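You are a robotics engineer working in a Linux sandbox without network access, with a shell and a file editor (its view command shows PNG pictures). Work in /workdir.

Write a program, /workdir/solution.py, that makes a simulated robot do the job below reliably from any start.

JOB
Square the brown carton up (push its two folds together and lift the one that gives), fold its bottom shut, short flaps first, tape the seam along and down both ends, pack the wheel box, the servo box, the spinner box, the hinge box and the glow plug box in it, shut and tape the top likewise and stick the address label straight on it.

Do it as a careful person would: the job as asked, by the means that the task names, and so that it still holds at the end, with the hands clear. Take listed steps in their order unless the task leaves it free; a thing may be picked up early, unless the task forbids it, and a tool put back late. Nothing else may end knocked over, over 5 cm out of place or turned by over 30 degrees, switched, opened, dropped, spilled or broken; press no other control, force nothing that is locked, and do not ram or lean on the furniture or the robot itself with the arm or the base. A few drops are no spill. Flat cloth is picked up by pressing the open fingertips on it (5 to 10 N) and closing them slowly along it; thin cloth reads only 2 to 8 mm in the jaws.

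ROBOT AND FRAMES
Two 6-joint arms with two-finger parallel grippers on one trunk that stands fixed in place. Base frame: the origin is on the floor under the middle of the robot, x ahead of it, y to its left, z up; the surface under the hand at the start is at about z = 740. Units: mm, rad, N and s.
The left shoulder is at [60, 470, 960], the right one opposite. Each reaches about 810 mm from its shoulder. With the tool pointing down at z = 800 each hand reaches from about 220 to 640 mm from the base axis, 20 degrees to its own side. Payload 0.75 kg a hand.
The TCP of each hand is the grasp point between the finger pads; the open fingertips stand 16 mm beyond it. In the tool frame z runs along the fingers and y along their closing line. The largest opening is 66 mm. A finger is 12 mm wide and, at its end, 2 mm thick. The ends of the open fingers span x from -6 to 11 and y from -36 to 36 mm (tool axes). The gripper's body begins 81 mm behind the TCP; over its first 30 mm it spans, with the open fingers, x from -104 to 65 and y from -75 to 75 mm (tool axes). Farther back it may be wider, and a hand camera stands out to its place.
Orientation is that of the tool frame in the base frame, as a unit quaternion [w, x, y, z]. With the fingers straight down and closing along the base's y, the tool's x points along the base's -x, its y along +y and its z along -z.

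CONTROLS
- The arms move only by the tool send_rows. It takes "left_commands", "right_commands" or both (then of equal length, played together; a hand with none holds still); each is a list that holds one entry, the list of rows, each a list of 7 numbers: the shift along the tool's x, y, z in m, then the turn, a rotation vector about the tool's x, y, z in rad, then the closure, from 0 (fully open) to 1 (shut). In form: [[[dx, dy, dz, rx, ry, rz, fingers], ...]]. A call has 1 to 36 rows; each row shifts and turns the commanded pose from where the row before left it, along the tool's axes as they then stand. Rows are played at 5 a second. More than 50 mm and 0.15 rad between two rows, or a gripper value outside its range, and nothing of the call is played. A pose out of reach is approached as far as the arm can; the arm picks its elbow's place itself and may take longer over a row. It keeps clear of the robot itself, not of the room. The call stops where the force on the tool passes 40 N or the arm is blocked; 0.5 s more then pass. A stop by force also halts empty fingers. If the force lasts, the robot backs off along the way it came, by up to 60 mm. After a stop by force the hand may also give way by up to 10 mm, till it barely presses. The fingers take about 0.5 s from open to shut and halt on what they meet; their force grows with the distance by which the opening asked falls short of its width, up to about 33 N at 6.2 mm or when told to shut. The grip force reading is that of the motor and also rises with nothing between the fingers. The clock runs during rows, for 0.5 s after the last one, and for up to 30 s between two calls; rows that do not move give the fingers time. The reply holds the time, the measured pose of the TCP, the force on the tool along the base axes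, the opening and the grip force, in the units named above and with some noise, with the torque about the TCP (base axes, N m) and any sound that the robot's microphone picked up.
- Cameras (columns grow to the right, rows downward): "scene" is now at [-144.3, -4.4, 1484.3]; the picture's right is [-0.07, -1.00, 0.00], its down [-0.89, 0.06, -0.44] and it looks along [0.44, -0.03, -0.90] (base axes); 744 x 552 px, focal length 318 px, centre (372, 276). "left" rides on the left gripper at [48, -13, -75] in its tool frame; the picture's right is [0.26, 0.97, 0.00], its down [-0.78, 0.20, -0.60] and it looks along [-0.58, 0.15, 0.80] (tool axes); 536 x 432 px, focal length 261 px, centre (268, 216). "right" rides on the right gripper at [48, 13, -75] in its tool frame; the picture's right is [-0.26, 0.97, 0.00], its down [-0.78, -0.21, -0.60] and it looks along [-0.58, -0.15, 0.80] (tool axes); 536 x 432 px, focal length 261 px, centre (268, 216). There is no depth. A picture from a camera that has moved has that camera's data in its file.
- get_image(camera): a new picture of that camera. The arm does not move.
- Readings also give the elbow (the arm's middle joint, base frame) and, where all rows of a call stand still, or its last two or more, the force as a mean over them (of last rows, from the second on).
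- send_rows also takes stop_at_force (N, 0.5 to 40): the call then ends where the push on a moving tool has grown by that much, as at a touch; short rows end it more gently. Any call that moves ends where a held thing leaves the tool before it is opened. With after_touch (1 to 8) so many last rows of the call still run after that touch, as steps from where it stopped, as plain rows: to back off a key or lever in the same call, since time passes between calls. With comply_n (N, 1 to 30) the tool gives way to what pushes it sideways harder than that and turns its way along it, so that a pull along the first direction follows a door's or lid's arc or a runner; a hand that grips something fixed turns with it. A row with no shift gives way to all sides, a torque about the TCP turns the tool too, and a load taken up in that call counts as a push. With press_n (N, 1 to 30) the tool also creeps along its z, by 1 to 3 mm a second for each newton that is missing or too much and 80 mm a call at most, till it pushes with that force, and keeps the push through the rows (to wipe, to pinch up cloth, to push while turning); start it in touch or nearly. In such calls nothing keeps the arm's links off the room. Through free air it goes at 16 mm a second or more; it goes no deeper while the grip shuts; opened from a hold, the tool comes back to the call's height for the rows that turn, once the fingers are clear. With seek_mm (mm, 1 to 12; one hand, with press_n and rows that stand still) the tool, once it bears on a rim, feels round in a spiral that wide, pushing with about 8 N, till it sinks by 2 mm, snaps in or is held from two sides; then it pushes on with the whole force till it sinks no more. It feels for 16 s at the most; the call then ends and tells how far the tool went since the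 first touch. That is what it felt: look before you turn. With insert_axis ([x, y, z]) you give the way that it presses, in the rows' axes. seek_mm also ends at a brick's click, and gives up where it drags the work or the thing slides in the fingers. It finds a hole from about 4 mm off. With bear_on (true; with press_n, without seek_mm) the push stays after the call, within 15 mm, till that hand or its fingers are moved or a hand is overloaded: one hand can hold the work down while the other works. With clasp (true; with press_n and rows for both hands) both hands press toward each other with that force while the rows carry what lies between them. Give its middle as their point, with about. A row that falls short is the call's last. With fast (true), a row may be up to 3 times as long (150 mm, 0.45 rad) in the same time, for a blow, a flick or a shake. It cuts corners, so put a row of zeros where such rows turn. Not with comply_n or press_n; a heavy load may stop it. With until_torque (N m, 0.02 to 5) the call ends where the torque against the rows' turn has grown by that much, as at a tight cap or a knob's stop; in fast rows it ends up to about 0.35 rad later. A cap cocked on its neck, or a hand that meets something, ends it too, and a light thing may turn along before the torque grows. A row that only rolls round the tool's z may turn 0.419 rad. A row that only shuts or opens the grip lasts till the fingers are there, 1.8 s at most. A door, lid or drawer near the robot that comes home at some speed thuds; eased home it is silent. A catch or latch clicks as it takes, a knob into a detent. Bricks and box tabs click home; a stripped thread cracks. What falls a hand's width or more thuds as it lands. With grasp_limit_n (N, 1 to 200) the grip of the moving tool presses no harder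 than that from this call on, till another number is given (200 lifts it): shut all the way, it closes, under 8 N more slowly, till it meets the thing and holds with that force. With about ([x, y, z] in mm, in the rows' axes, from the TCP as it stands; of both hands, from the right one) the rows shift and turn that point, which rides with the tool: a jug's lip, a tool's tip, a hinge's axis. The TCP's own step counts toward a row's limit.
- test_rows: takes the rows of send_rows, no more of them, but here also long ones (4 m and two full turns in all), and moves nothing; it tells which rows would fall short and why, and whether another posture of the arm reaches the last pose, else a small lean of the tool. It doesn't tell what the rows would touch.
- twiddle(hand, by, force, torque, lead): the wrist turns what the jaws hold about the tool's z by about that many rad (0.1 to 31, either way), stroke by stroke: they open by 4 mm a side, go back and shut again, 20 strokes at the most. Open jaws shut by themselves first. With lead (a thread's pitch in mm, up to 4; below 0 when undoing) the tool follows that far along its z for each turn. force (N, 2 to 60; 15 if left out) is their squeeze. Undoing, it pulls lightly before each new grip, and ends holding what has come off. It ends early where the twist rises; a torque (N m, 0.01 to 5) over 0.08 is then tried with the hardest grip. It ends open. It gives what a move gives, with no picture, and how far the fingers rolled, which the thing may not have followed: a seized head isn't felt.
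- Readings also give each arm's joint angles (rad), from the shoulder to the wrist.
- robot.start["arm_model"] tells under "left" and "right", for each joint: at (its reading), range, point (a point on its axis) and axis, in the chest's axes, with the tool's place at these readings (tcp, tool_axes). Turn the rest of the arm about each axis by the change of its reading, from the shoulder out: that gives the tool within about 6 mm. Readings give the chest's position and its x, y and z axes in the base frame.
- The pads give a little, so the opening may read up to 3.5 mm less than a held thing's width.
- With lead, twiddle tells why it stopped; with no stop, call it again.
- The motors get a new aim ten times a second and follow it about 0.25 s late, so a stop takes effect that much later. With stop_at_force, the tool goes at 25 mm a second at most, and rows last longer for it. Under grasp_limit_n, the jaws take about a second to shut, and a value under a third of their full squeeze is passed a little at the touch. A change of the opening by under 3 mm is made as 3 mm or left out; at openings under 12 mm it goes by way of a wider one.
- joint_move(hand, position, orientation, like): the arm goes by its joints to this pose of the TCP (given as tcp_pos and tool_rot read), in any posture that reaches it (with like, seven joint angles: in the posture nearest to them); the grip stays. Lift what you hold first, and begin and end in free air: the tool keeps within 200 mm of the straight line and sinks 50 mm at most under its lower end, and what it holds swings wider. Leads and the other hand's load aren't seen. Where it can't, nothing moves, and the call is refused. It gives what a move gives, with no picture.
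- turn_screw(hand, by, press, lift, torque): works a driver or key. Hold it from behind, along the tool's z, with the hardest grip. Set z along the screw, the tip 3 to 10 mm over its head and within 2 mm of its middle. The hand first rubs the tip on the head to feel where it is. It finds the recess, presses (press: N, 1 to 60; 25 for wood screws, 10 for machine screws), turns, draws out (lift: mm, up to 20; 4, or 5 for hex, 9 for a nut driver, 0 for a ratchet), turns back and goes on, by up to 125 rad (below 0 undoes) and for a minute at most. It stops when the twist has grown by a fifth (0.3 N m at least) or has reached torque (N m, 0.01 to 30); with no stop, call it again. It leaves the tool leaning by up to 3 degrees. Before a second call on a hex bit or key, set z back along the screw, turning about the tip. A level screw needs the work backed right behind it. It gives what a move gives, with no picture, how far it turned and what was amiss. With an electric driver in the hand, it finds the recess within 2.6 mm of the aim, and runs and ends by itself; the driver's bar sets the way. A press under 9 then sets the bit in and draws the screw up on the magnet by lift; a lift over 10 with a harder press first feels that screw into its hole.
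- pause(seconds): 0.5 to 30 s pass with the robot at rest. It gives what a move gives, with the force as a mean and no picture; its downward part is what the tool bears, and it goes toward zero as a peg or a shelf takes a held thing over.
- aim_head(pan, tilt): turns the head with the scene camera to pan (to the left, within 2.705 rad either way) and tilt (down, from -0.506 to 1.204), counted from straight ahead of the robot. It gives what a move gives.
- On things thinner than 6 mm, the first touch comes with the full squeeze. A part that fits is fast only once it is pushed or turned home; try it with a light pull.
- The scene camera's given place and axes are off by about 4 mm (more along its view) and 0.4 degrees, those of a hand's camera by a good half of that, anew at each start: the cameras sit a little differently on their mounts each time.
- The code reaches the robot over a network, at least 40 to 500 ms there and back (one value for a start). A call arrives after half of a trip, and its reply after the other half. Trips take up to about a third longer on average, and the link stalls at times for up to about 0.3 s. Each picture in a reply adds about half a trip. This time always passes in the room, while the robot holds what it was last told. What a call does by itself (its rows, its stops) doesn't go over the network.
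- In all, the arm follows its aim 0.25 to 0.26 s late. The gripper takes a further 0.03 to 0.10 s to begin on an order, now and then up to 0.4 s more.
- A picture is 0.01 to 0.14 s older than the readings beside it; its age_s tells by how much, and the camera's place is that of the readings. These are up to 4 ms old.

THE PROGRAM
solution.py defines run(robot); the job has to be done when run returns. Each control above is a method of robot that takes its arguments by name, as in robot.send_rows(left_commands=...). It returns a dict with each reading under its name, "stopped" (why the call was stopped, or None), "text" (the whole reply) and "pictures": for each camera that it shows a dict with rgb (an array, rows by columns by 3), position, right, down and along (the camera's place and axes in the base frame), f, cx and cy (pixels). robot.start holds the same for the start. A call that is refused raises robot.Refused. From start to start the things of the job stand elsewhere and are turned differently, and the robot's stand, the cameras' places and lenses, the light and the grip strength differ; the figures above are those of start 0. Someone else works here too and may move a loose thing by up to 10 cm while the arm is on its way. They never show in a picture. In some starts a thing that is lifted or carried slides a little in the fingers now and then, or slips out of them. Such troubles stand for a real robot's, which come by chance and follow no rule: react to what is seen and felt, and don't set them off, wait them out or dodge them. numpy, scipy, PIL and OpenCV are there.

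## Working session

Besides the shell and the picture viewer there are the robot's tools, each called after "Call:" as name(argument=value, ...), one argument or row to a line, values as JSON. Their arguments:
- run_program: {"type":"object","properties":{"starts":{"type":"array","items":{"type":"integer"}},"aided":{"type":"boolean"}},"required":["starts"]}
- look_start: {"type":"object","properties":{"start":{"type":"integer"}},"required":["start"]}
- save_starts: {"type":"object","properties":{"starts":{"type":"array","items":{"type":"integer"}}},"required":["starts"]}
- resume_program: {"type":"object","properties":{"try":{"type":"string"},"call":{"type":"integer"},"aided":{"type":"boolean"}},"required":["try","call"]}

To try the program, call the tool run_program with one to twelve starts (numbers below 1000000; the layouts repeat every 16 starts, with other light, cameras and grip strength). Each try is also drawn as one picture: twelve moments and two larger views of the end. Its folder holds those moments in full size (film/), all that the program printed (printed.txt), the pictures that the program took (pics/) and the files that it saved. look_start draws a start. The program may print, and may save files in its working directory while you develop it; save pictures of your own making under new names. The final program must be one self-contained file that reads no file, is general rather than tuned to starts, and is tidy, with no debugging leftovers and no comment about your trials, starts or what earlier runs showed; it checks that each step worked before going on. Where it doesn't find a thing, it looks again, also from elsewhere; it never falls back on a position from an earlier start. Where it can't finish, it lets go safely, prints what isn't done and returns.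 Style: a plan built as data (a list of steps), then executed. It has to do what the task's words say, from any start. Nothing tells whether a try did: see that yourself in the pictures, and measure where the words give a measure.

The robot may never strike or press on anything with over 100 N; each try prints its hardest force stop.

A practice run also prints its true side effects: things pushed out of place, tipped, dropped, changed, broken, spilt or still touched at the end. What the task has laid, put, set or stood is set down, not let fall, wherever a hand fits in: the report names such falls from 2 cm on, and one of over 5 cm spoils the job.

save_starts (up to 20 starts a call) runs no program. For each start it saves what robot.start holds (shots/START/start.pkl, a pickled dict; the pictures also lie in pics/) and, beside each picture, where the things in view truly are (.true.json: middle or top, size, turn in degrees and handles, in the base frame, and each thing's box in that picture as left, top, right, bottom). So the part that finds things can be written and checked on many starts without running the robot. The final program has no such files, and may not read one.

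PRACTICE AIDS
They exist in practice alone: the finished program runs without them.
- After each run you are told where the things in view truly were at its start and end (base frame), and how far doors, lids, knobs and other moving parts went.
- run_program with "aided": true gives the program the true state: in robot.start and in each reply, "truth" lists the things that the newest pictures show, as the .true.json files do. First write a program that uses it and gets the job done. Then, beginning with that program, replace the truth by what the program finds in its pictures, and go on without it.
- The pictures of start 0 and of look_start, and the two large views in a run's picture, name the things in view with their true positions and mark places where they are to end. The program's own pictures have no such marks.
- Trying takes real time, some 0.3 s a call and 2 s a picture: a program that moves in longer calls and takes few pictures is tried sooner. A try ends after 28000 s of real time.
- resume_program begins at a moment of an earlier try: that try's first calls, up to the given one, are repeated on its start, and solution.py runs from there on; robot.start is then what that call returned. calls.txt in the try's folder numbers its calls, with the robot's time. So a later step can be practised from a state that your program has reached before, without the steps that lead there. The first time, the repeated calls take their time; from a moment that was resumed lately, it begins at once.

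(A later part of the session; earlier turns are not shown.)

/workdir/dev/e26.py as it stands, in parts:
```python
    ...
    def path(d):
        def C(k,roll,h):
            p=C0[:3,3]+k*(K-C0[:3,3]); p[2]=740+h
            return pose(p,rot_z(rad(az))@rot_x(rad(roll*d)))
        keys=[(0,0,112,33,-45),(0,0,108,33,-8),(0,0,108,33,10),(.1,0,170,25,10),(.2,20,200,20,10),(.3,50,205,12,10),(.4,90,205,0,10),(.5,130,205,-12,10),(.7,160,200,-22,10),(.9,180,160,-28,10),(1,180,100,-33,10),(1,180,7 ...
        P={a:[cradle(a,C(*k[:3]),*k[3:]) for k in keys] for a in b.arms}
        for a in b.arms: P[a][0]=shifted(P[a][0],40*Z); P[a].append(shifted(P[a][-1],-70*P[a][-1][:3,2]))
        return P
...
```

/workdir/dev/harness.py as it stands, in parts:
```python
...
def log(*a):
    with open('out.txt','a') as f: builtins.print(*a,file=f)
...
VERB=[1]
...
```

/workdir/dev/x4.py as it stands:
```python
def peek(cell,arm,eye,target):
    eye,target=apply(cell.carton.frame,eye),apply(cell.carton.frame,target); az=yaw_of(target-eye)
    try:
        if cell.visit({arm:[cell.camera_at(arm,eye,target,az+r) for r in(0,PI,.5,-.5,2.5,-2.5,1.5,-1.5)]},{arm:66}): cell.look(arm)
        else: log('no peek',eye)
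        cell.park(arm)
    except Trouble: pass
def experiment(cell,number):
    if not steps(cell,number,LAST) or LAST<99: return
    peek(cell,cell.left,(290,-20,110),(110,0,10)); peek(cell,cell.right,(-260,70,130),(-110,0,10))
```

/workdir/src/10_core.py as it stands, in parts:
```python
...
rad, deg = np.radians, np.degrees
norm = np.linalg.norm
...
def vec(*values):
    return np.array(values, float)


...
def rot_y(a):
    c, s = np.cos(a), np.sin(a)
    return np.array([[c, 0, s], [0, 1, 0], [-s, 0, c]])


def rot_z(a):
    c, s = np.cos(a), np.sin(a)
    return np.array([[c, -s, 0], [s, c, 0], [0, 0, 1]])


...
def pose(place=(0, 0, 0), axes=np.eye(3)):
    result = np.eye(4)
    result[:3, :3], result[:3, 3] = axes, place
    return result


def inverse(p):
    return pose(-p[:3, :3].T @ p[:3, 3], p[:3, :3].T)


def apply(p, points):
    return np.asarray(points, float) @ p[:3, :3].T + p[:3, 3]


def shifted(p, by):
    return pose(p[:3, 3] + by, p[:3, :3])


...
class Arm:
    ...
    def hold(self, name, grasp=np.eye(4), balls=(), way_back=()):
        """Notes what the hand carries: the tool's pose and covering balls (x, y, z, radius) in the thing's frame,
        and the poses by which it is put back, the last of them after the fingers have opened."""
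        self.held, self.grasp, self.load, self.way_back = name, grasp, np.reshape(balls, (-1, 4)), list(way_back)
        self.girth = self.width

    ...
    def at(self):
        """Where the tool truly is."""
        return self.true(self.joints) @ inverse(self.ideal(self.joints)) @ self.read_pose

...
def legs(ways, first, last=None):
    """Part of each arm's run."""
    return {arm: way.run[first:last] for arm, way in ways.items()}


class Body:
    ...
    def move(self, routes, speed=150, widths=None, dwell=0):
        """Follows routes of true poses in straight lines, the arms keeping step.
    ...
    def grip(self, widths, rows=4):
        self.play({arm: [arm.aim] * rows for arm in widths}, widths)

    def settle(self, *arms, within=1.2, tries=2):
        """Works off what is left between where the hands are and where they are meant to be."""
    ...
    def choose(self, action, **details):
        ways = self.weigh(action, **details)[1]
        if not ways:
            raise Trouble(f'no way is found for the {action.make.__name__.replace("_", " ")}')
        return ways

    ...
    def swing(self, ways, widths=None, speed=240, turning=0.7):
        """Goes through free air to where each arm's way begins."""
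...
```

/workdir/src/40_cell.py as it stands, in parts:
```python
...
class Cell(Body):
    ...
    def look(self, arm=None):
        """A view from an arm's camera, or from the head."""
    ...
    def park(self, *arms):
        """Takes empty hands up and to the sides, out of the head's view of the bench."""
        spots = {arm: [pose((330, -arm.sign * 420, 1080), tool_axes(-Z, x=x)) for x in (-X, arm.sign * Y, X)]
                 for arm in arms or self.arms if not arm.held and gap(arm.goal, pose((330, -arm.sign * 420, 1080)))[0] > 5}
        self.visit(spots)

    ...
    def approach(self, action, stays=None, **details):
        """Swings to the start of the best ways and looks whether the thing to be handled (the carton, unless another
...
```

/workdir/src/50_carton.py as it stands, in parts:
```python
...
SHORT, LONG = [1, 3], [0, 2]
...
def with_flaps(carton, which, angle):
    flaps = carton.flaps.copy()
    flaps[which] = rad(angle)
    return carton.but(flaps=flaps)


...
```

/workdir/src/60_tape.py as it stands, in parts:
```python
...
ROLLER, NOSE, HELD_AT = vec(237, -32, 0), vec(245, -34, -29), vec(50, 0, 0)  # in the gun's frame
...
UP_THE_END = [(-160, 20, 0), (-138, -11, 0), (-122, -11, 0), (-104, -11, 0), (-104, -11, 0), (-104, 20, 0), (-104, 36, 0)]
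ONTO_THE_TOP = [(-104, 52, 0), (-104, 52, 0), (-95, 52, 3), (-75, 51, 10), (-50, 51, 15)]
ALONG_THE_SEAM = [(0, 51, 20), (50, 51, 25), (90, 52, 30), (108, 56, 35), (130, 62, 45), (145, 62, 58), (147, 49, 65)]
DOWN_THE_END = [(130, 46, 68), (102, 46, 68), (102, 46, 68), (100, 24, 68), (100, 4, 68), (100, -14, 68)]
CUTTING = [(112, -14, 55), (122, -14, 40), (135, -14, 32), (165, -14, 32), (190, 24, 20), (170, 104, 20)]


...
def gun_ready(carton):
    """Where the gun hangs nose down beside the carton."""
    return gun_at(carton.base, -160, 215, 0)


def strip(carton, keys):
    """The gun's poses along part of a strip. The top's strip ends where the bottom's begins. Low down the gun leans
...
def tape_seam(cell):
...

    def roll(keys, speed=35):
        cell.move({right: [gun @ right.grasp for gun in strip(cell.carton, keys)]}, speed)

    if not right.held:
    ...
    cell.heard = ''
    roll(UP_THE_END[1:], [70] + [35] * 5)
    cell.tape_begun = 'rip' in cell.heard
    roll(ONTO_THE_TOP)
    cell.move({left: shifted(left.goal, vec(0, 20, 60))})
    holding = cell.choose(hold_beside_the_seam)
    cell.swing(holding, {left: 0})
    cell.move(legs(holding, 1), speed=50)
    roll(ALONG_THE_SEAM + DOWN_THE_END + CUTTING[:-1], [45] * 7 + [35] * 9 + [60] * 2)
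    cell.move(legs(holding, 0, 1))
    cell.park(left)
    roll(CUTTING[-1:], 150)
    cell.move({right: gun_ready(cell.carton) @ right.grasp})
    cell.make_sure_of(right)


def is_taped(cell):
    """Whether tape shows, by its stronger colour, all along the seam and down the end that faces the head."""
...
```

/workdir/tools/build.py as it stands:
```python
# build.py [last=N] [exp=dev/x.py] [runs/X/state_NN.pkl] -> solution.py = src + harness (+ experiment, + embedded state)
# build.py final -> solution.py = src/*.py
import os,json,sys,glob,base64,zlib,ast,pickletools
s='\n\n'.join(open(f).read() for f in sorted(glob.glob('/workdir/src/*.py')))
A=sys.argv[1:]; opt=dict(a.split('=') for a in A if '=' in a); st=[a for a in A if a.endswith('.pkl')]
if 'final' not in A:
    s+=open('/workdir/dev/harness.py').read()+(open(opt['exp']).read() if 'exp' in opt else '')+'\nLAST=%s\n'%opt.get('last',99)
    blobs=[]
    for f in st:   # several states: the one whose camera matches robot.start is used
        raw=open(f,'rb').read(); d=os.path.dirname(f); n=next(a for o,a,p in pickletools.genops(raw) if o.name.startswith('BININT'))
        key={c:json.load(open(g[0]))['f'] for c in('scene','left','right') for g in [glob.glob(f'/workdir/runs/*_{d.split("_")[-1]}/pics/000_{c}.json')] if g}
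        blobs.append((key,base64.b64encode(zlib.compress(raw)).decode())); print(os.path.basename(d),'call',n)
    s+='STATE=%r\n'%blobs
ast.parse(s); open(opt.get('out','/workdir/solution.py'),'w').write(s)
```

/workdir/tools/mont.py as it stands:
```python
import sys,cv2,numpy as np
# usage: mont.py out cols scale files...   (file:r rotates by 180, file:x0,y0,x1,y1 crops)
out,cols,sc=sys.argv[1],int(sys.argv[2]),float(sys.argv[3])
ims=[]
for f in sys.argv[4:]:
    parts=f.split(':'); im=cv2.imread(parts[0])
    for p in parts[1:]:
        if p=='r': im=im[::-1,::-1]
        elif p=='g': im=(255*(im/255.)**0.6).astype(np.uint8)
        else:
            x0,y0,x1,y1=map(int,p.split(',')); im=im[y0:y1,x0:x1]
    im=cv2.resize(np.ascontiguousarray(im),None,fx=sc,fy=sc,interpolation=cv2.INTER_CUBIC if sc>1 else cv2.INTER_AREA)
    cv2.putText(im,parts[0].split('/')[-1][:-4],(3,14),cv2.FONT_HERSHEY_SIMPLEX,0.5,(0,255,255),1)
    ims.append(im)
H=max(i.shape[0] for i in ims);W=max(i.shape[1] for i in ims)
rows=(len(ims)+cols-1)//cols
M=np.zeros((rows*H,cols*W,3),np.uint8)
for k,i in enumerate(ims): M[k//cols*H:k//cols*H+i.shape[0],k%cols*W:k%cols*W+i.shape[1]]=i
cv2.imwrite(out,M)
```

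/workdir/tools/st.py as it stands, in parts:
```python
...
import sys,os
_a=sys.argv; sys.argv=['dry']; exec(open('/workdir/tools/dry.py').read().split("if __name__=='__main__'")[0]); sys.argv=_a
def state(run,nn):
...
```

```bash
cd /workdir; grep -v "^    m \|look\|way" runs/068_start1/out.txt | sed 's/  */ /g; s/\. / /g; s/'"'"'//g' | cut -c1-170
```

```text
 TEXT 109 [heard: rip]
 TEXT 110 [heard: rip, rip, rip]
 TEXT 116 [heard: rip, rip, rip]
 TEXT 117 [heard: rip]
key [70 51.5 27.5] roller [69 0 56.] F [-1 -8 -1.] w 23.1
 TEXT 118 [heard: rip]
key [90 52 30.] roller [88 0 56.] F [-1 -9 -3.] w 23.1
 {centre: [305.0, -1.0, 1073.0], yaw: -52.0, tilt: 86, foot_top_z: [912.0, 1235.0], handles: [[259.0, 54.0, 1136.0]]}
key [99 54 32.5] roller [99 1 55.] F [-0 -9 -2.] w 23.1
 {centre: [293.0, 10.0, 1072.0], yaw: -52.0, tilt: 86, foot_top_z: [912.0, 1231.0], handles: [[246.0, 67.0, 1132.0]]}
key [108 56 35.] roller [109 2 56.] F [ 0 -9 -3.] w 22.8
 {centre: [282.0, 22.0, 1070.0], yaw: -51.0, tilt: 86, foot_top_z: [912.0, 1229.0], handles: [[234.0, 79.0, 1129.0]]}
key [119 59 40.] roller [120 2 58.] F [ 1 -9 -3.] w 22.5
 {centre: [266.0, 41.0, 1067.0], yaw: -50.0, tilt: 87, foot_top_z: [913.0, 1221.0], handles: [[215.0, 101.0, 1121.0]]}
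key [130 62 45.] roller [136 3 52.] F [ 0 -11 -7.] w 21.6
 {centre: [247.0, 59.0, 1053.0], yaw: -51.0, tilt: 87, foot_top_z: [898.0, 1208.0], handles: [[198.0, 119.0, 1108.0]]}
key [137.5 62 51.5] roller [144 4 50.] F [ 1 -13 -6.] w 21.6
 {centre: [232.0, 75.0, 1043.0], yaw: -51.0, tilt: 88, foot_top_z: [896.0, 1191.0], handles: [[178.0, 139.0, 1090.0]]}
key [145 62 58.] roller [150 5 50.] F [ 2 -14 -6.] w 21.6
 {centre: [218.0, 90.0, 1034.0], yaw: -51.0, tilt: 88, foot_top_z: [897.0, 1171.0], handles: [[161.0, 157.0, 1070.0]]}
key [146 55.5 61.5] roller [152 3 43.] F [ 2 -14 -5.] w 21.6
 {centre: [212.0, 96.0, 1021.0], yaw: -50.0, tilt: 88, foot_top_z: [890.0, 1152.0], handles: [[154.0, 165.0, 1053.0]]}
key [147 49 65.] roller [152 4 36.] F [ 0 -5 -3.] w 21.6
 {centre: [207.0, 101.0, 1009.0], yaw: -50.0, tilt: 88, foot_top_z: [884.0, 1133.0], handles: [[148.0, 171.0, 1034.0]]}
key [138.5 47.5 66.5] roller [143 4 30.] F [-2 16 -5.] w 21.6
 {centre: [212.0, 98.0, 998.0], yaw: -50.0, tilt: 88, foot_top_z: [878.0, 1119.0], handles: [[152.0, 168.0, 1021.0]]}
key [130 46 68.] roller [132 4 29.] F [-2 16 -6.] w 21.6
 {centre: [216.0, 93.0, 994.0], yaw: -50.0, tilt: 88, foot_top_z: [876.0, 1111.0], handles: [[156.0, 163.0, 1014.0]]}
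 TEXT 140 [heard: snap, rip]
key [116 46 68.] roller [129 5 27.] F [-5 18 -5.] w 21.6
 {centre: [219.0, 85.0, 994.0], yaw: -49.0, tilt: 88, foot_top_z: [872.0, 1116.0], handles: [[158.0, 155.0, 1018.0]]}
 TEXT 142 [heard: rip]
key [102 46 68.] roller [118 5 26.] F [-5 18 -6.] w 22.8
 {centre: [224.0, 76.0, 991.0], yaw: -51.0, tilt: 89, foot_top_z: [859.0, 1122.0], handles: [[167.0, 145.0, 1022.0]]}
key [102 46 68.] roller [118 5 26.] F [-6 17 -6.] w 22.8
 {centre: [224.0, 76.0, 991.0], yaw: -51.0, tilt: 89, foot_top_z: [859.0, 1122.0], handles: [[167.0, 145.0, 1023.0]]}
key [102 46 68.] roller [118 5 26.] F [-5 16 -7.] w 22.8
 {centre: [224.0, 76.0, 991.0], yaw: -51.0, tilt: 89, foot_top_z: [859.0, 1123.0], handles: [[168.0, 145.0, 1023.0]]}
key [101 35 68.] roller [117 5 21.] F [-4 6 -0.] w 22.8
 {centre: [225.0, 75.0, 985.0], yaw: -51.0, tilt: 89, foot_top_z: [853.0, 1117.0], handles: [[168.0, 144.0, 1018.0]]}
key [100 24 68.] roller [116 5 10.] F [-3 6 -1.] w 22.8
key [100 14 68.] roller [116 5 -0.] F [-5 6 -1.] w 22.8
key [100 4 68.] roller [116 4 -10.] F [-3 5 -1.] w 22.8
key [100 -5 68.] roller [116 4 -18.] F [-4 6 -1.] w 22.8
key [100 -14 68.] roller [115 5 -27.] F [-4 6 -0.] w 22.8
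key [106 -14 61.5] roller [114 5 -30.] F [-3 13 -8.] w 23.1
key [112 -14 55.] roller [114 5 -28.] F [-2 13 -7.] w 23.1
key [117 -14 47.5] roller [122 5 -26.] F [-1 12 -6.] w 23.1
key [122 -14 40.] roller [132 5 -24.] F [-3 13 -3.] w 23.1
key [128.5 -14 36 ] roller [137 4 -23.] F [-2 14 -4.] w 22.8
key [135 -14 32.] roller [142 4 -22.] F [-2 12 -4.] w 22.8
key [150 -14 32.] roller [154 5 -21.] F [ 0 -10 -5.] w 22.2
key [165 -14 32.] roller [169 5 -21.] F [ 0 -10 -5.] w 22.2
key [177.5 5 26 ] roller [180 5 -6.] F [ 0 4 -7.] w 22.2
key [190 24 20.] roller [193 4 15.] F [-0 5 -6.] w 21.9
key [185 44 20.]
key [180 64 20.]
 TEXT 171 [heard: snap]
key [175 84 20.]
key [170 104 20.]
[brown carton, wheel box, brown carton inside, servo box, spinner box, hinge box, glow plug box, address label, blue tape gun, brown carton back bottom flap, brown carton
```

```bash
cd /workdir && M=1 L=1 W=230 tools/brief 064 1 21 22 | tail -22; ls runs/064_start1/v1*; grep -n "slip\|slid" runs/064_start1/calls.txt runs/064_start1/printed.txt | head; sed -n 1,113p src/30_finders.py
```

```text
 m 327 802s l[588 84 1086] e[0.3 -0.1 -5.1] 0.5 F[7 -4 -2] w0.0
 m 329 808s l[330 420 1080] e[0.3 -1.6 -0.1] 0.5 F[6 -2 3] w0.0
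 TEXT 330 [heard: snap]
 m 330 809s r[246 67 1092] e[-5.1 0.9 -12.2] 2.2 F[-1 1 -8] w21.9
 m 331 813s r[516 -227 1152] e[-3.6 2.4 -3.1] 0.8 F[-7 -4 -9] w21.9
 look v092s 332 btf=90 ftf=90 ltf=90 rtf=90 rw=87 ton[437.0, -36.0, 792.0] -49.0 90 ide[379.0, -87.0, 748.0] -49.0 None
 carton upright [383 -88] az 132 corner 91 [82 92 86 92] sup 0.98
 look v093s 333 btf=90 ftf=90 ltf=90 rtf=90 rw=87 ton[437.0, -36.0, 792.0] -49.0 90 ide[379.0, -87.0, 748.0] -49.0 None
== 22 put the tape gun back after the top (call 333, 813s, cpu 51)
 m 334 815s r[516 -227 1152] e[-3.2 2.5 -2.6] 0.8 F[-8 -3 -7] w21.9
 TEXT 335 [stopped in row 34 (right hand): the held thing left the tool; the commanded pose is now the measured one]
 TROUBLE a move was cut short: stopped in row 34 (right hand): the held thing left the tool; the commanded pose is now the measured one
 m 335 823s r[428 -574 764] e[23.6 -13.4 195.6] 51.0 F[-4 1 -2] w0.0
 m 336 831s l[330 420 1080] e[-2.5 -0.8 -0.5] 0.2 F[0 0 1] w0.0 r[516 -227 1152] e[-3.2 2.4 7.1] 1.2 F[-8 -2 -5] w0.0
 look v094s 339 btf=90 bw=92 ftf=90 ltf=90 rtf=90 rw=87 ton[437.0, -36.0, 792.0] -49.0 90 ide[379.0, -87.0, 748.0] -49.0 None
 CHECK FAILED put the tape gun back after the top
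 m 340 834s r[516 -227 1152] e[-0.6 -0.7 -0.4] 0.3 F[1 1 3] w0.0
 m 342 846s r[428 -574 764] e[17.8 -1.3 27.2] 4.6 F[-6 8 35] w0.0
 m 343 848s r[428 -574 764] e[17.5 -0.4 26.2] 4.9 F[-1 6 30] w39.6
 m 344 849s r[423 -575 824] e[1.3 -2.9 0.9] 0.5 F[6 -3 -4] w39.9
 m 345 854s r[330 -420 1080] e[-0.7 0.1 2.4] 0.7 F[1 0 -4] w39.9
 look v095s 346 btf=90 bw=92 ftf=90 rbf=89 rtf=90 rw=87 ton[437.0, -36.0, 792.0] -49.0 90 ide[379.0, -87.0, 748.0] -49.0 None
runs/064_start1/v100s.pkl
runs/064_start1/v100s.png
runs/064_start1/v101s.pkl
runs/064_start1/v101s.png
runs/064_start1/v102s.pkl
runs/064_start1/v102s.png
runs/064_start1/v103l.pkl
runs/064_start1/v103l.png
runs/064_start1/v104r.pkl
runs/064_start1/v104r.png
# ---------------------------------------------------------------- the boxes, the tape gun and the label

BOXES = {'hinge box': (vec(58, 40, 20), 45), 'glow plug box': (vec(56, 36, 22), 3), 'wheel box': (vec(92, 50, 26), 138),
         'servo box': (vec(62, 45, 30), 223), 'spinner box': (vec(56, 42, 40), 20)}  # size and hue

# The gun's frame lies in its handle: x toward the roller, y toward the roll, z up as it lies on the bench.
ROLL_MIDDLE = vec(131, 27.3, 0)
ROLL = np.array([[ROLL_MIDDLE + 53.3 * heading(a) + z * Z for a in np.arange(32) * PI / 16 for z in (-25, 23)]])
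HANDLE = np.array([[(x, s * y, k * z) for x in (-56, 70) for s in (1, -1) for k in (1, -1)
                    for y, z in ((10.5, 11.4), (6.5, 16.4))]])
GUN_HEIGHT = 29.0

# The label's frame lies in its middle, x toward its printed header.
LABEL_HALF, FEEDER_HEIGHT = vec(57, 38, 0), 74.0
LABEL_WHITE = cuboid((-57, -38, 0), (42.5, 38, 0))[None]
FEEDER = cuboid((-24, -58, -FEEDER_HEIGHT), (84, 58, -1.5))[None]


def densest(view, image, region, height, blur):
    """Where in a region (frame, half sizes) an image is fullest at some height over the bench, and how full."""
    frame, half = region
    xs, ys = (np.arange(-h, h + 1, 3) for h in half)
    points = apply(frame, grid(xs, ys)).reshape(len(xs), len(ys), 3) * (1, 1, 0) + (BENCH + height) * Z
    plan = cv2.GaussianBlur(view.at(points, image) * view.sees(points), (0, 0), blur / 3)
    return points.reshape(-1, 3)[plan.argmax()], plan.max()


def filled(view, image, middle, radius):
    """The convex patch that the image's marks span within some distance of a point, and its middle at that height."""
    patch = np.zeros(image.shape, np.uint8)
    size = view.focal * radius / ((middle - view.eye) @ view.pose[:3, 2])
    cv2.circle(patch, view.project(middle).astype(int).tolist(), int(size), 1, -1)
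    _, parts, stats, _ = cv2.connectedComponentsWithStats(patch * (image > 0.5))
    areas = stats[1:, cv2.CC_STAT_AREA]
    patch[:] = 0
    if len(areas):
        large = np.isin(parts, 1 + np.flatnonzero(areas > 0.1 * areas.max()))
        cv2.fillConvexPoly(patch, cv2.convexHull(cv2.findNonZero(np.uint8(large))), 1)
        middle = view.onto(np.argwhere(patch).mean(0)[::-1] + 0.5, middle[2])
    return cv2.GaussianBlur(np.float32(patch), (0, 0), 0.7), middle


def find_box(view, name, region, mat):
    """A box's frame on the bench and its size as it lies (length, width, height), or None."""
    size, hue = BOXES[name]
    image = view.tint(hue, 8, 0.28, 0.42) if hue < 90 else view.tint(hue, 20, 0.18, 0.3)
    if hue > 200:
        on_mat = (view.covered_by(apply(mat, MAT * 1.04), 4) > 0) & (image > 0.5)
        if on_mat.any():
            image[on_mat & (view.saturation < 1.45 * min(np.median(view.saturation[on_mat]), 0.45))] = 0
    middle, fullness = densest(view, image, region, size[2] * 0.7, 14)
    if fullness < 0.12:
        return None
    middle = filled(view, image, middle, 0.8 * norm(size))[1]
    image, middle = filled(view, image, middle, 0.5 * norm(size) + 18)
    results = []
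    for order, handicap in (((0, 1, 2), 0), ((0, 2, 1), 0.15), ((1, 2, 0), 0.15)):
        lie = size[list(order)]
        shape = cuboid(lie * (-0.5, -0.5, 0), lie * (0.5, 0.5, 1))[None]
        rough, _ = search(view, image, shape, on_bench(*middle[:2], 0), 21, rad(np.arange(0, 180, 10)), 3)
        plan, support = fit([(view, image)], lambda p: apply(on_bench(*p), shape), plan_of(rough), (10, 10, 0.2), (6, 3))
        results.append((support - handicap, on_bench(*plan), lie))
        if results[0][0] > 0.75:
            break
    support, frame, lie = max(results, key=lambda result: result[0])
    return (frame, lie) if support > 0.45 else None


def gun_sights(view):
    return [(view, edges_in(view.tint(31, 9, 0.5, 0.75))), (view, edges_in(view.tint(217, 18, 0.15, 0.4)))]


def find_gun(view, region):
    """The frame of the tape gun as it lies on the bench, or None."""
    hub, fullness = densest(view, view.tint(217, 18, 0.45, 0.65), region, 52, 24)
    if fullness < 0.4:
        return None
    blue, yaws = view.tint(217, 18, 0.2, 0.4), rad(np.arange(-180, 180, 3))
    frames = [tool_at(hub - 23 * Z, rot_z(yaw), ROLL_MIDDLE) for yaw in yaws]
    spine = np.array([apply(frame, grid(range(-40, 61, 5), [0], 14)) for frame in frames])
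    rough = plan_of(frames[np.argmax((view.at(spine, blue) * view.sees(spine)).sum(1))])

    def model(plan):
        frame = shifted(on_bench(*plan), GUN_HEIGHT * Z)
        return [(view.pose, apply(frame, ROLL)), (view.pose, apply(frame, HANDLE))]

    plan, counts = adjust(gun_sights(view), model, rough, vec(20, 20, 0.1), (16, 8, 4, 3) if view.arm else (5, 3, 2))
    if (counts[:, 0] < np.maximum(0.35 * counts[:, 1], 12)).any():
        return None
    return shifted(on_bench(*plan), GUN_HEIGHT * Z)


def whitish(view):
    return np.float32(ramp(view.light, 1.05, 1.55) * ramp(view.saturation, 0.3, 0.2))


def find_label(view, region):
    """The frame of the label as it lies on its feeder, or None."""
    dark, white = np.float32(ramp(view.light, 0.9, 0.6)), whitish(view)
    size = int(view.focal * 16 / norm(region[0][:3, 3] - view.eye)) // 2 * 2 + 1
    white = cv2.morphologyEx(white, cv2.MORPH_CLOSE, np.ones((size, size), np.uint8))
    middle, fullness = densest(view, white, region, FEEDER_HEIGHT, 24)
    if fullness < 0.5:
        return None
    rough, _ = search(view, white, LABEL_WHITE, pose(middle), 36, rad(np.arange(-36, 37, 4)), 3)

    def model(plan):
        frame = shifted(on_bench(*plan), FEEDER_HEIGHT * Z)
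        return [(view.pose, apply(frame, LABEL_WHITE)), (view.pose, apply(frame, FEEDER))]

    sights = [(view, edges_in(white)), (view, edges_in(dark))]
    plan, counts = adjust(sights, model, plan_of(rough), vec(10, 10, 0.1), (8, 4, 3) if view.arm else (4, 2))
    return shifted(on_bench(*plan), FEEDER_HEIGHT * Z) if counts[0, 0] > max(0.6 * counts[0, 1], 20) else None
```

```bash
cd /workdir && cat > /tmp/e.py <<'EOF'
import sys; sys.path.insert(0,'/workdir/tools'); from ed import sub
sub('src/60_tape.py',
'''(108, 56, 35), (130, 62, 45), (145, 62, 58), (147, 49, 65)]
DOWN_THE_END = [(130, 46, 68), (102, 46, 68), (102, 46, 68), (100, 24, 68), (100, 4, 68), (100, -14, 68)]
CUTTING = [(112, -14, 55), (122, -14, 40), (135, -14, 32), (165, -14, 32), (190, 24, 20), (170, 104, 20)]
''','''(108, 54, 35), (130, 64, 45), (146, 76, 62), (142, 70, 68)]
DOWN_THE_END = [(134, 47, 68), (102, 47, 68), (102, 47, 68), (100, 24, 68), (100, 4, 68), (100, -14, 68)]
CUTTING = [(112, -14, 55), (122, -14, 40), (135, -14, 32), (165, -14, 32), (190, 24, 20), (170, 90, 20)]
''',
'''    def roll(keys, speed=35):
        cell.move({right: [gun @ right.grasp for gun in strip(cell.carton, keys)]}, speed)
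''','''    def roll(keys, speed=35, lift=0):
        cell.move({right: [shifted(gun, lift * Z) @ right.grasp for gun in strip(cell.carton, keys)]}, speed)
''',
'''    roll(ALONG_THE_SEAM + DOWN_THE_END + CUTTING[:-1], [45] * 7 + [35] * 9 + [60] * 2)
''','''    roll(ALONG_THE_SEAM, 45)
    sag = apply(right.goal @ inverse(right.grasp), ROLLER)[2] - apply(right.at @ inverse(right.grasp), ROLLER)[2]
    roll(DOWN_THE_END + CUTTING[:-1], [35] * 9 + [60] * 2, sag)
''')
EOF
python3 /tmp/e.py
cat > dev/x6.py <<'EOF'
def roller_now(cell):
    g=inverse(cell.carton.frame)@cell.right.at@inverse(cell.right.grasp); return apply(g,ROLLER).round()
def gun_truth(cell):
    cell.look(); t=cell.robot.truth.get('blue tape gun')
    if not t or 'handles' not in t: return 'unseen'
    g=cell.right.at@inverse(cell.right.grasp); h,c=apply(inverse(g),[t['handles'][0],t['centre']]); d=c-h
    a=np.arctan2(d[1],d[0])-np.arctan2(17.6,93.1); b=np.arcsin(d[2]/norm(d))
    T=g@pose(h,rot_z(a)@rot_y(-b)); k=cell.robot.truth.get('brown carton inside',{})
    return f"held {apply(inverse(g)@T,HELD_AT)-HELD_AT} pry {deg(a):.0f} twist {deg(b):.0f} roller {apply(inverse(cell.carton.frame)@T,ROLLER).round()} carton {k.get('top')}"
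def experiment(cell,number):
    left,right=cell.arms; VERB[0]=0
    def roll(keys, speed=35,lift=0):
        cell.move({right: [shifted(gun,lift*Z) @ right.grasp for gun in strip(cell.carton, keys)]}, speed)
    def fine(keys,lift=0):
        for k in keys: roll([tuple(k)],40,lift); log('key',k,'read',roller_now(cell),'w',right.width,gun_truth(cell))
    holding = cell.approach(hold_on_both_flaps)
    cell.move(legs(holding, 1), speed=50)
    cell.carton = with_flaps(cell.carton, LONG, 90)
    cell.move({right: gun_ready(cell.carton) @ right.grasp})
    roll(UP_THE_END[:1], 120)
    cell.settle(right)
    fine(UP_THE_END[1:4]+UP_THE_END[5:]+ONTO_THE_TOP[1:3]+[(-85,52,6)]+ONTO_THE_TOP[3:])
    cell.move({left: shifted(left.goal, vec(0, 20, 60))})
    holding = cell.choose(hold_beside_the_seam)
    cell.swing(holding, {left: 0})
    cell.move(legs(holding, 1), speed=50)
    roll(ALONG_THE_SEAM[:-1],45); fine(ALONG_THE_SEAM[-1:])
    sag = apply(right.goal @ inverse(right.grasp), ROLLER)[2] - apply(right.at @ inverse(right.grasp), ROLLER)[2]
    log('sag',sag); fine(DOWN_THE_END[:2]+DOWN_THE_END[3:],sag); roll(CUTTING[:-1],40,sag)
    cell.move(legs(holding, 0, 1)); cell.park(left); roll(CUTTING[-1:],150)
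    cell.move({right: gun_ready(cell.carton) @ right.grasp}); log(gun_truth(cell)); log(is_taped(cell))
    for p in right.way_back[:-1]:
        cell.move({right:p},speed=130); log('back',p[:3,3].round(),'w',right.width,gun_truth(cell))
    cell.grip({right:40}); right.hold(None); cell.move({right:shifted(right.goal,60*Z)})
    peek(cell,cell.right,(-260,70,130),(-110,0,10)); peek(cell,cell.left,(290,-20,110),(110,0,10))
EOF
sed -n 1,7p dev/x4.py >> dev/x6.py
python3 tools/build.py exp=dev/x6.py runs/064_start1/state_08.pkl
```

```text
064_start1 call 101
```

Call:
resume_program(
  try="064_start1",
  call=101,
  aided=true,
)

```text
start 1: the program ran to its end; ended at 384 s after 86 calls; force stops 0; side effects: none; picture: runs/069_start1/film.png
truly, at the start (base frame, mm): brown carton middle [390.0, -51.0, 742.0], turned -84.0 degrees; wheel box middle [320.0, 283.0, 753.0], turned -15.0 degrees; brown carton inside top [345.0, -56.0, 818.0], turned -84.0 degrees; servo box middle [311.0, 160.0, 755.0], turned -8.0 degrees; spinner box middle [396.0, 377.0, 760.0], turned -131.0 degrees; hinge box middle [572.0, 258.0, 750.0], turned -97.0 degrees; glow plug box middle [588.0, 356.0, 751.0], turned 1.0 degrees; address label middle [580.0, -358.0, 815.0], turned -95.0 degrees; brown carton left bottom flap middle [301.0, -25.0, 748.0], turned to 0.0 degrees (shut 90.0, open 0.0); brown carton front bottom flap middle [301.0, -61.0, 742.0], turned to 0.0 degrees (shut 90.0, open 0.0); brown carton left wall middle [386.0, -16.0, 748.0], turned to 2.0 degrees (shut 90.0, open 0.0); brown carton back bottom flap middle [318.0, -210.0, 751.0], turned to 0.0 degrees (shut 90.0, open 0.0); brown carton back wall middle [406.0, -200.0, 751.0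], turned to 178.0 degrees (shut 90.0, open 0.0); brown carton left top flap middle [470.0, -7.0, 748.0], turned to 0.0 degrees (shut 90.0, open 0.0); brown carton front top flap middle [478.0, -41.0, 742.0], turned to 0.0 degrees (shut 90.0, open 0.0); carton leaflet middle [627.0, -65.0, 885.0], turned -90.0 degrees
truly, at the end (base frame, mm): brown carton middle [321.0, -132.0, 866.0], turned -48.0 degrees; wheel box middle [320.0, 283.0, 753.0], turned -15.0 degrees; brown carton inside top [378.0, -81.0, 911.0], turned -48.0 degrees; servo box middle [418.0, 220.0, 755.0], turned 13.0 degrees; spinner box middle [396.0, 377.0, 760.0], turned -131.0 degrees; hinge box middle [572.0, 258.0, 750.0], turned -97.0 degrees; glow plug box middle [588.0, 356.0, 751.0], turned 1.0 degrees; address label middle [580.0, -358.0, 815.0], turned -95.0 degrees; brown carton right bottom flap middle [431.0, -136.0, 913.0], turned to 90.0 degrees (shut 90.0, open 0.0); brown carton front bottom flap middle [349.0, -107.0, 917.0], turned to 90.0 degrees (shut 90.0, open 0.0); brown carton right wall middle [456.0, -166.0, 866.0], turned to 87.4 degrees (shut 90.0, open 0.0); blue tape gun middle [471.0, -550.0, 769.0], turned 10.0 degrees; brown carton back bottom flap middle [411.0, -59.0, 917.0], turned to 90.3 degrees (shut 90.0, open 0.0); brown carton right top flap middle [455.0, -166.0, 782.0], turned to -0.0 degrees (shut 90.0, open 0.0); brown carton front top flap middle [322.0, -132.0, 778.0], turned to 0.9 degrees (shut 90.0, open 0.0); label feeder middle [606.0, -360.0, 777.0], turned -95.0 degrees
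truly, parts that move: brown carton left bottom flap turns from 90 (shut) to 0 (open) degrees: 0 at the start, 0 to 90.4 on the way, 90.3 at the end; brown carton front bottom flap turns from 90 (shut) to 0 (open) degrees: 0 at the start, 0 to 90.1 on the way, 90 at the end; brown carton left wall turns from 90 (shut) to 0 (open) degrees: 2 at the start, 2 to 87.4 on the way, 87.4 at the end; brown carton back bottom flap turns from 90 (shut) to 0 (open) degrees: 0 at the start, 0 to 90.3 on the way, 90.3 at the end; brown carton back wall turns from 90 (shut) to 0 (open) degrees: 178 at the start, 92.6 to 178 on the way, 92.6 at the end; brown carton left top flap turns from 90 (shut) to 0 (open) degrees: 0 at the start, 0 to 0 on the way, -0 at the end; brown carton front top flap turns from 90 (shut) to 0 (open) degrees: 0 at the start, 0 to 1.6 on the way, 0.9 at the end; brown carton right bottom flap turns from 90 (shut) to 0 (open) degrees: 90.1 at the start, 90 to 90.1 on the way, 90 at the end
```

```bash
cd /workdir; grep -v "^    m \|look\|way" runs/069_start1/out.txt | sed 's/  */ /g; s/\. / /g; s/'"'"'//g' | cut -c1-170; ls runs/069_start1/v*[lr].png
```

```text
key (-138, -11, 0) read [-138 -0 -12.] w 21.6 held [ 0.3 -1.3 -0.6] pry -0 twist 1 roller [-137 3 -12.] carton [378.0, -84.0, 911.0]
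key (-122, -11, 0) read [-126 -0 -15.] w 21.6 held [ 0.9 -1.1 -0.6] pry 1 twist 1 roller [-127 3 -17.] carton [378.0, -84.0, 911.0]
key (-104, -11, 0) read [-122 1 -15.] w 21.6 held [ 1.1 -1 -0.8] pry 1 twist 1 roller [-126 4 -17.] carton [378.0, -84.0, 911.0]
 TEXT 115 [heard: rip]
key (-104, 20, 0) read [-120 2 13.] w 21.9 held [ 0.9 -1.3 -0.5] pry 2 twist 1 roller [-126 4 11.] carton [378.0, -84.0, 911.0]
key (-104, 36, 0) read [-119 2 28.] w 21.9 held [ 0.2 -1.4 -0.6] pry 2 twist 1 roller [-125 4 27.] carton [378.0, -84.0, 911.0]
 TEXT 119 [heard: rip]
key (-104, 52, 0) read [-119 2 45.] w 21.9 held [-0.2 -1.4 -0.4] pry 2 twist 1 roller [-126 4 44.] carton [378.0, -84.0, 911.0]
key (-95, 52, 3) read [-116 2 47.] w 22.2 held [ 0.9 -1.7 -0.8] pry 3 twist 1 roller [-125 4 46.] carton [378.0, -84.0, 911.0]
key (-85, 52, 6) read [-107 2 50.] w 22.5 held [ 0.8 -1.8 -1 ] pry 6 twist 2 roller [-125 7 50.] carton [378.0, -84.0, 911.0]
 TEXT 125 [heard: rip]
key (-75, 51, 10) read [-99 1 55.] w 23.1 held [ 1.7 -1.3 -1 ] pry 7 twist 2 roller [-119 5 56.] carton [378.0, -84.0, 911.0]
 TEXT 127 [heard: rip]
key (-50, 51, 15) read [-54 -2 61.] w 23.4 held [ 1.1 -0.9 -1.5] pry 8 twist 2 roller [-79 3 64.] carton [378.0, -84.0, 911.0]
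 TEXT 133 [heard: rip]
 TEXT 134 [heard: rip, rip, rip, rip]
key (142, 70, 68) read [146 2 57.] w 21.6 held [ 1.7 -2.3 -1.1] pry 0 twist 2 roller [145 7 55.] carton [377.0, -80.0, 911.0]
sag 12.662601461625286
key (134, 47, 68) read [136 2 44.] w 21.6 held [ 2.3 -2.5 -1.5] pry 1 twist 2 roller [134 7 43.] carton [377.0, -80.0, 911.0]
 TEXT 140 [heard: rip]
key (102, 47, 68) read [117 3 40.] w 23.1 held [ 2 -2.1 -1.6] pry -6 twist 4 roller [130 15 21.] carton [378.0, -80.0, 911.0]
 TEXT 142 [heard: rip]
key (100, 24, 68) read [115 3 23.] w 23.1 held [ 2.1 -2.8 -1.4] pry -7 twist 4 roller [129 15 2.] carton [378.0, -80.0, 911.0]
key (100, 4, 68) read [115 3 3.] w 23.1 held [ 1.9 -2.9 -1.6] pry -7 twist 4 roller [129 13 -18.] carton [378.0, -80.0, 911.0]
key (100, -14, 68) read [115 3 -15.] w 23.1 held [ 2.4 -2.8 -1.5] pry -6 twist 4 roller [127 16 -34.] carton [378.0, -81.0, 911.0]
 TEXT 154 [heard: snap]
held [ 4 -0.4 -1 ] pry -2 twist -0 roller [-155 1 85.] carton [378.0, -81.0, 911.0]
 carton bottom up [383 -82.] az 133 corner 86 [88 90 90 94.] sup 0.92
False
back [ 519 -221 1150.] w 21.9 held [ 3.5 -1 -0.5] pry -2 twist -1 roller [-157 -3 86.] carton [378.0, -81.0, 911.0]
back [ 502 -327 1150.] w 21.9 held [3.5 1.2 0.4] pry -2 twist -0 roller [-219 69 85.] carton [378.0, -81.0, 911.0]
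back [ 485 -422 1149.] w 21.9 held [ 4 2.6 -0.8] pry -2 twist -0 roller [-256 127 92.] carton [378.0, -81.0, 911.0]
back [ 472 -484 1149.] w 21.9 held [ 3.4 4 -2.7] pry -2 twist -0 roller [-300 147 97.] carton [378.0, -81.0, 911.0]
back [ 459 -534 1124.] w 21.6 held [ 2.7 3.5 -4.2] pry -2 twist -0 roller [-356 162 79.] carton [378.0, -81.0, 911.0]
back [ 448 -572 1049.] w 21.6 held [ 2.3 1.7 -6.4] pry -2 twist -1 roller [-423 177 14.] carton [378.0, -81.0, 911.0]
back [ 441 -590 976.] w 21.6 held [ 2.5 -0.5 -6.3] pry -1 twist -1 roller [-489 205 -49.] carton [378.0, -81.0, 911.0]
back [ 440 -590 901.] w 21.9 held [ 0.5 -0.8 -6.6] pry -1 twist 1 roller [-498 185 -103.] carton [378.0, -81.0, 911.0]
back [ 423 -591 865.] w 21.6 held [ 1 -1.6 -4.5] pry -1 twist 1 roller [-507 176 -98.] carton [378.0, -81.0, 911.0]
back [ 414 -585 819.] w 21.6 held [ 0.5 -1.2 -3.5] pry -1 twist -1 roller [-515 169 -99.] carton [378.0, -81.0, 911.0]
back [ 418 -574 768.] w 21.6 held [ 1 -1.3 -2 ] pry -1 twist -1 roller [-522 157 -97.] carton [378.0, -81.0, 911.0]
runs/069_start1/v070r.png
runs/069_start1/v071l.png
```

```bash
cd /workdir && python3 tools/mont.py v/a.png 2 1 runs/069_start1/v070r.png:r runs/069_start1/v071l.png:r runs/064_start1/v104r.png:r runs/064_start1/v103l.png:r && echo ok
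```

```text
ok
```

View /workdir/v/a.png

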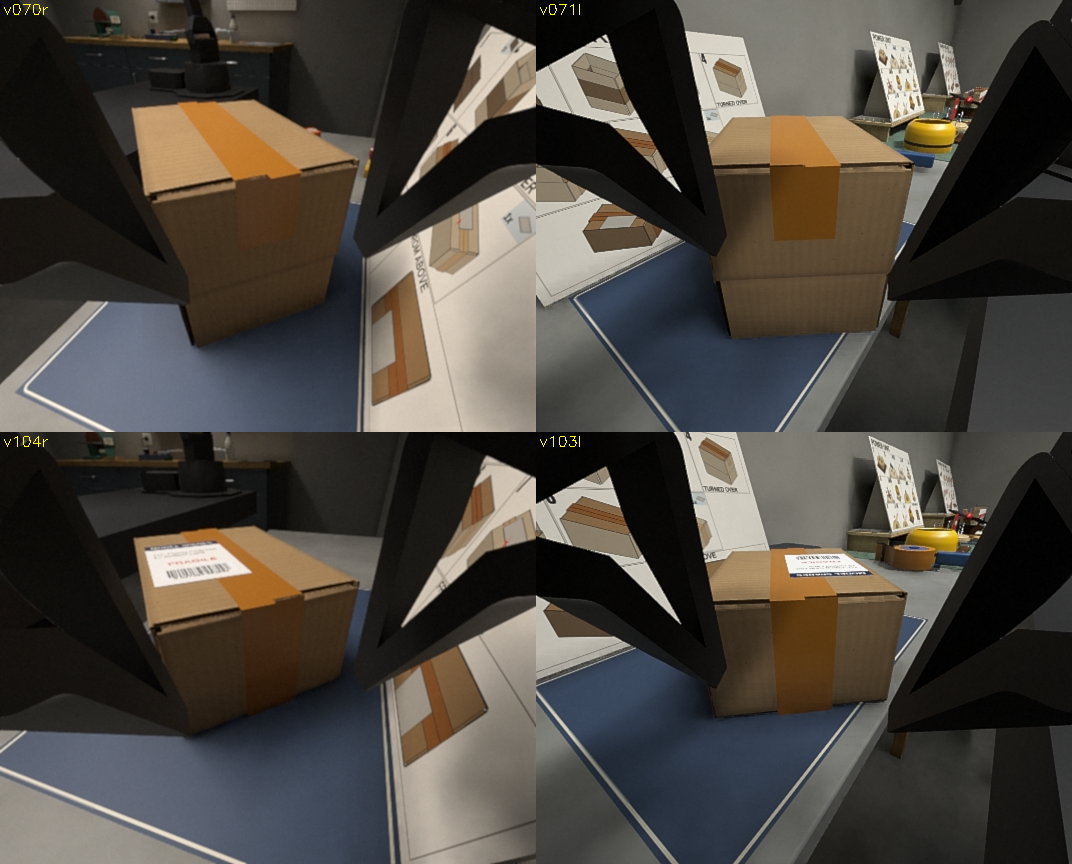

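```bash
cd /workdir && sed -n 1,214p src/20_sight.py
```

```text
# ---------------------------------------------------------------- pictures

class View:
    """A picture, where its camera truly was, and what stood in its way: balls (centres, radii) and boxes."""

    def __init__(self, picture, arm=None, balls=(np.zeros((0, 3)), np.zeros(0)), screens=(STAND,)):
        self.rgb = np.asarray(picture['rgb'], np.float32)
        self.focal, self.middle = picture['f'], vec(picture['cx'], picture['cy'])
        axes = Rotation.from_matrix(np.column_stack([picture['right'], picture['down'], picture['along']]))
        self.pose = self.told = pose(picture['position'], axes.as_matrix())
        self.arm, self.balls, self.screens = arm, balls, screens
        self.doubtful = np.zeros(self.rgb.shape[:2], np.float32)
        if arm:
            self.joints = arm.joints.copy()
            self.residue = inverse(arm.ideal(arm.joints)) @ arm.read_pose
            self.mount = inverse(arm.read_pose) @ self.told
            self.pose = self.placed(arm.errors)

    def placed(self, errors):
        """The camera's pose under a guess at its errors (those of its arm, if it rides on one)."""
        if not self.arm:
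            return self.told @ pose(errors[:3], rot(errors[3:]))
        mount = pose(self.mount[:3, 3] + errors[12:15], rot(errors[15:18]) @ self.mount[:3, :3])
        return self.arm.true(self.joints, errors) @ self.residue @ mount

    @property
    def eye(self):
        return self.pose[:3, 3]

    def project(self, points, camera=None):
        local = apply(inverse(self.pose if camera is None else camera), points)
        return local[..., :2] / np.maximum(local[..., 2:], 1) * self.focal + self.middle

    def onto(self, pixel, height):
        """The point at some height that shows in a pixel."""
        ray = self.pose[:3, :3] @ np.r_[(pixel - self.middle) / self.focal, 1]
        return self.eye + ray * (height - self.eye[2]) / ray[2]

    def sees(self, points, margin=4):
        """Which points lie inside the picture and are not hidden."""
        pixels = self.project(points)
        inside = ((pixels > margin) & (pixels < vec(*self.rgb.shape[1::-1]) - margin)).all(-1)
        centres, radii = self.balls[0] - self.eye, self.balls[1]
        far = norm(points - self.eye, axis=-1, keepdims=True)
        depth = (points - self.eye) / far @ centres.T
        square = (centres ** 2).sum(1)
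        blocked = (depth > 0) & (depth < far) & (square - depth ** 2 < radii ** 2) & (square > 2 * radii ** 2)
        return inside & ~blocked.any(-1) & ~self.screened(points) & (self.sample(pixels, self.doubtful) < 0.5)

    def screened(self, points):
        hidden = np.zeros(points.shape[:-1], bool)
        for frame, half in self.screens:
            eye = apply(inverse(frame), self.eye)
            rays = apply(inverse(frame), points) - eye + 1e-9
            low, high = (-half - 3 - eye) / rays, (half + 3 - eye) / rays
            enter, leave = np.minimum(low, high).max(-1), np.maximum(low, high).min(-1)
            hidden |= (enter < leave) & (enter > 0) & (enter < 1)
        return hidden

    def sample(self, pixels, image):
        """The image's values at an array of pixel places; zero outside it."""
        places = np.float32(np.clip(pixels - 0.5, -9, 9999)).reshape(1, -1, 2)
        parts = [cv2.remap(image, places[:, i:i + 30000], None, cv2.INTER_LINEAR)[0]
                 for i in range(0, places.shape[1], 30000)]
        return np.concatenate(parts or [image[0, :0]]).reshape(pixels.shape[:-1] + image.shape[2:])

    def at(self, points, image):
        return self.sample(self.project(points), image)

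    def covered_by(self, solids, margin=0):
        """1 for the pixels on which convex solids fall, or within some pixels of them."""
        mask = np.zeros(self.rgb.shape[:2], np.uint8)
        for pixels in np.clip(self.project(solids), -5000, 5000):
            cv2.fillConvexPoly(mask, cv2.convexHull(np.int32(pixels)), 1)
        return cv2.dilate(mask, np.ones((2 * margin + 1,) * 2, np.uint8))

    def profiles(self, pixels, normals, offsets, image):
        """The image along short lines through the pixels, smoothed a little across them."""
        lines = pixels[:, None] + normals[:, None] * offsets[..., None]
        return sum(self.sample(lines + k * normals[:, None, ::-1] * (1, -1), image) for k in (-1, 0, 1)) / 3

    def balance(self, grey):
        """Works out colour measures, given the colour that the bare bench has in this camera."""
        red, green, blue = np.moveaxis(cv2.GaussianBlur(self.rgb, (0, 0), 0.6) / np.float32(grey), 2, 0)
        self.light = (red + green + blue) / 3
        a, b = red - (green + blue) / 2, 0.866 * (green - blue)
        self.hue, self.saturation = deg(np.arctan2(b, a)), np.hypot(a, b) / (self.light + 0.08)
        return self

    def tint(self, hue, spread, low, high):
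        """0 to 1 for each pixel: how far its saturation goes from low to high, if it is near a hue (degrees)."""
        off = np.abs(wrap(self.hue - hue, 360))
        return np.float32(ramp(self.saturation, low, high) * ramp(off, 1.3 * spread, 0.7 * spread))


def ramp(values, low, high):
    return np.clip((values - low) / (high - low), 0, 1)


def peaks(scores, offsets):
    """For each row of scores, the offset of its peak and the score there (zero if the peak is at an end)."""
    rows, best = np.arange(len(scores)), scores.argmax(1)
    k = np.clip(best, 1, len(offsets) - 2)
    a, b, c = (scores[rows, k + d] for d in (-1, 0, 1))
    share = np.clip(0.5 * (a - c) / np.minimum(a - 2 * b + c, -1e-6), -1, 1)
    return offsets[k] + share * (offsets[1] - offsets[0]), np.where(best == k, b, 0)


def grid(xs, ys, z=0):
    return np.array([(x, y, z) for x in xs for y in ys], float)


def on_bench(x, y, yaw):
    return pose((x, y, BENCH), rot_z(yaw))


def plan_of(frame):
    return vec(*frame[:2, 3], yaw_of(frame[:3, 0]))


# ---------------------------------------------------------------- fitting shapes to pictures
# A shape is an array of convex solids, each given by its corners.

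SIGNS = np.array([(x, y, z) for x in (-1, 1) for y in (-1, 1) for z in (-1, 1)], float)


def cuboid(low, high):
    return (vec(*high) + low + SIGNS * (vec(*high) - low)) / 2


def outline(view, shape, count=150):
    """Points along a shape's outline, as weights on its corners, and the outward normals in the picture."""
    pixels = view.project(shape).reshape(-1, 2)
    hulls = [k * len(solid) + cv2.convexHull(np.float32(solid), returnPoints=False).ravel()
             for k, solid in enumerate(pixels.reshape(len(shape), -1, 2))]
    starts, ends = np.concatenate(hulls), np.concatenate([np.roll(hull, -1) for hull in hulls])
    runs = pixels[ends] - pixels[starts]
    lengths = norm(runs, axis=1) + 1e-9
    normals = runs[:, ::-1] * (1, -1) / lengths[:, None]
    spacing = max(1.5, cv2.arcLength(cv2.convexHull(np.float32(pixels)), True) / count)
    counts = np.round(lengths / spacing).astype(int)
    edge = np.repeat(np.arange(len(counts)), counts)
    share = np.concatenate([(np.arange(n) + 0.5) / max(n, 1) for n in counts])
    weights = np.zeros((len(edge), len(pixels)))
    weights[np.arange(len(edge)), starts[edge]], weights[np.arange(len(edge)), ends[edge]] = 1 - share, share
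    beside = view.project(weights @ shape.reshape(-1, 3)) + 0.2 * normals[edge]
    beyond = beside @ normals.T - (pixels[starts] * normals).sum(1)
    firsts = np.cumsum([0] + [len(hull) for hull in hulls[:-1]])
    free = (np.maximum.reduceat(beyond, firsts, axis=1) > 0).all(1)
    return weights[free], normals[edge][free]


def search(view, image, shape, frame, reach, yaws, step):
    """Shifts (by up to reach) and turns a shape's frame to where the image best shows it. Returns frame and score."""
    steps = np.arange(-reach, reach + 1e-6, step)
    shifts = grid(steps, steps)
    best = frame, 0
    for yaw in yaws:
        trial = turned(frame, yaw * Z, frame[:3, 3])
        weights, normals = outline(view, apply(trial, shape), 70)
        points = weights @ apply(trial, shape).reshape(-1, 3)
        out = 1.2 * step * normals @ view.pose[:3, :2].T
        places = points + shifts[:, None]
        falls = view.at(places - out, image) - view.at(places + out, image)
        scores = (falls * ~view.screened(places + out)).mean(1) if len(points) else np.zeros(1)
        if scores.max() > best[1]:
            best = shifted(trial, shifts[scores.argmax()]), scores.max()
    return best


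def edges_in(image):
    """A marker that finds where an image falls off near a shape's outline."""
    def mark(view, shape, reach):
        weights, normals = outline(view, shape)
        seen = view.sees(weights @ shape.reshape(-1, 3))
        weights, normals = weights[seen], normals[seen]
        if not seen.any():
            return weights, normals, normals, 0
        pixels = view.project(weights @ shape.reshape(-1, 3))
        offsets = np.arange(-reach - 2.5, reach + 2.51, 0.5)
        kernel = np.float32([[1, 2, 3, 3, 2, 0, -2, -3, -3, -2, -1]]) / 11
        falls = cv2.filter2D(view.profiles(pixels, normals, offsets, image), -1, kernel)[:, 5:-5]
        shift, fall = peaks(falls - 0.1 * (offsets[5:-5] / reach) ** 2, offsets[5:-5])
        pixels = pixels + normals * shift[:, None]
        inner, outer = (view.sample(pixels + k * normals, view.light) for k in (-3, 3))
        found = (fall > 0.25) & (inner > 0) & (outer > 0)
        return weights[found], normals[found], pixels[found], seen.sum()
    return mark


def adjust(sights, model, guess, spread, reaches):
    """Fits values so that shapes match pictures. A sight is a view and a marker; model(values) gives a camera pose
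    and a shape for each. Returns the values and, for each sight, how many marks agree and how many were in sight."""
    steps = np.zeros(len(guess))
    for reach in reaches:
        marks = []
        for (view, marker), (camera, shape) in zip(sights, model(guess + steps * spread)):
            view.pose = camera
            marks.append(marker(view, shape, reach))

        def misses(trial):
            placed = model(guess + trial * spread)
            return [((view.project(weights @ shape.reshape(-1, 3), camera) - pixels) * normals).sum(1)
                    for (view, _), (camera, shape), (weights, normals, pixels, _) in zip(sights, placed, marks)]

        def softened(trial):
            miss, scale = np.concatenate(misses(trial)), max(0.8, reach / 5)
            return np.r_[np.sign(miss) * scale * np.sqrt(np.log1p((miss / scale) ** 2)), 1.5 * trial]

        steps = least_squares(softened, steps, max_nfev=6).x
    return guess + steps * spread, np.array([((np.abs(miss) < 1.5).sum(), mark[3])
                                             for miss, mark in zip(misses(steps), marks)])
```

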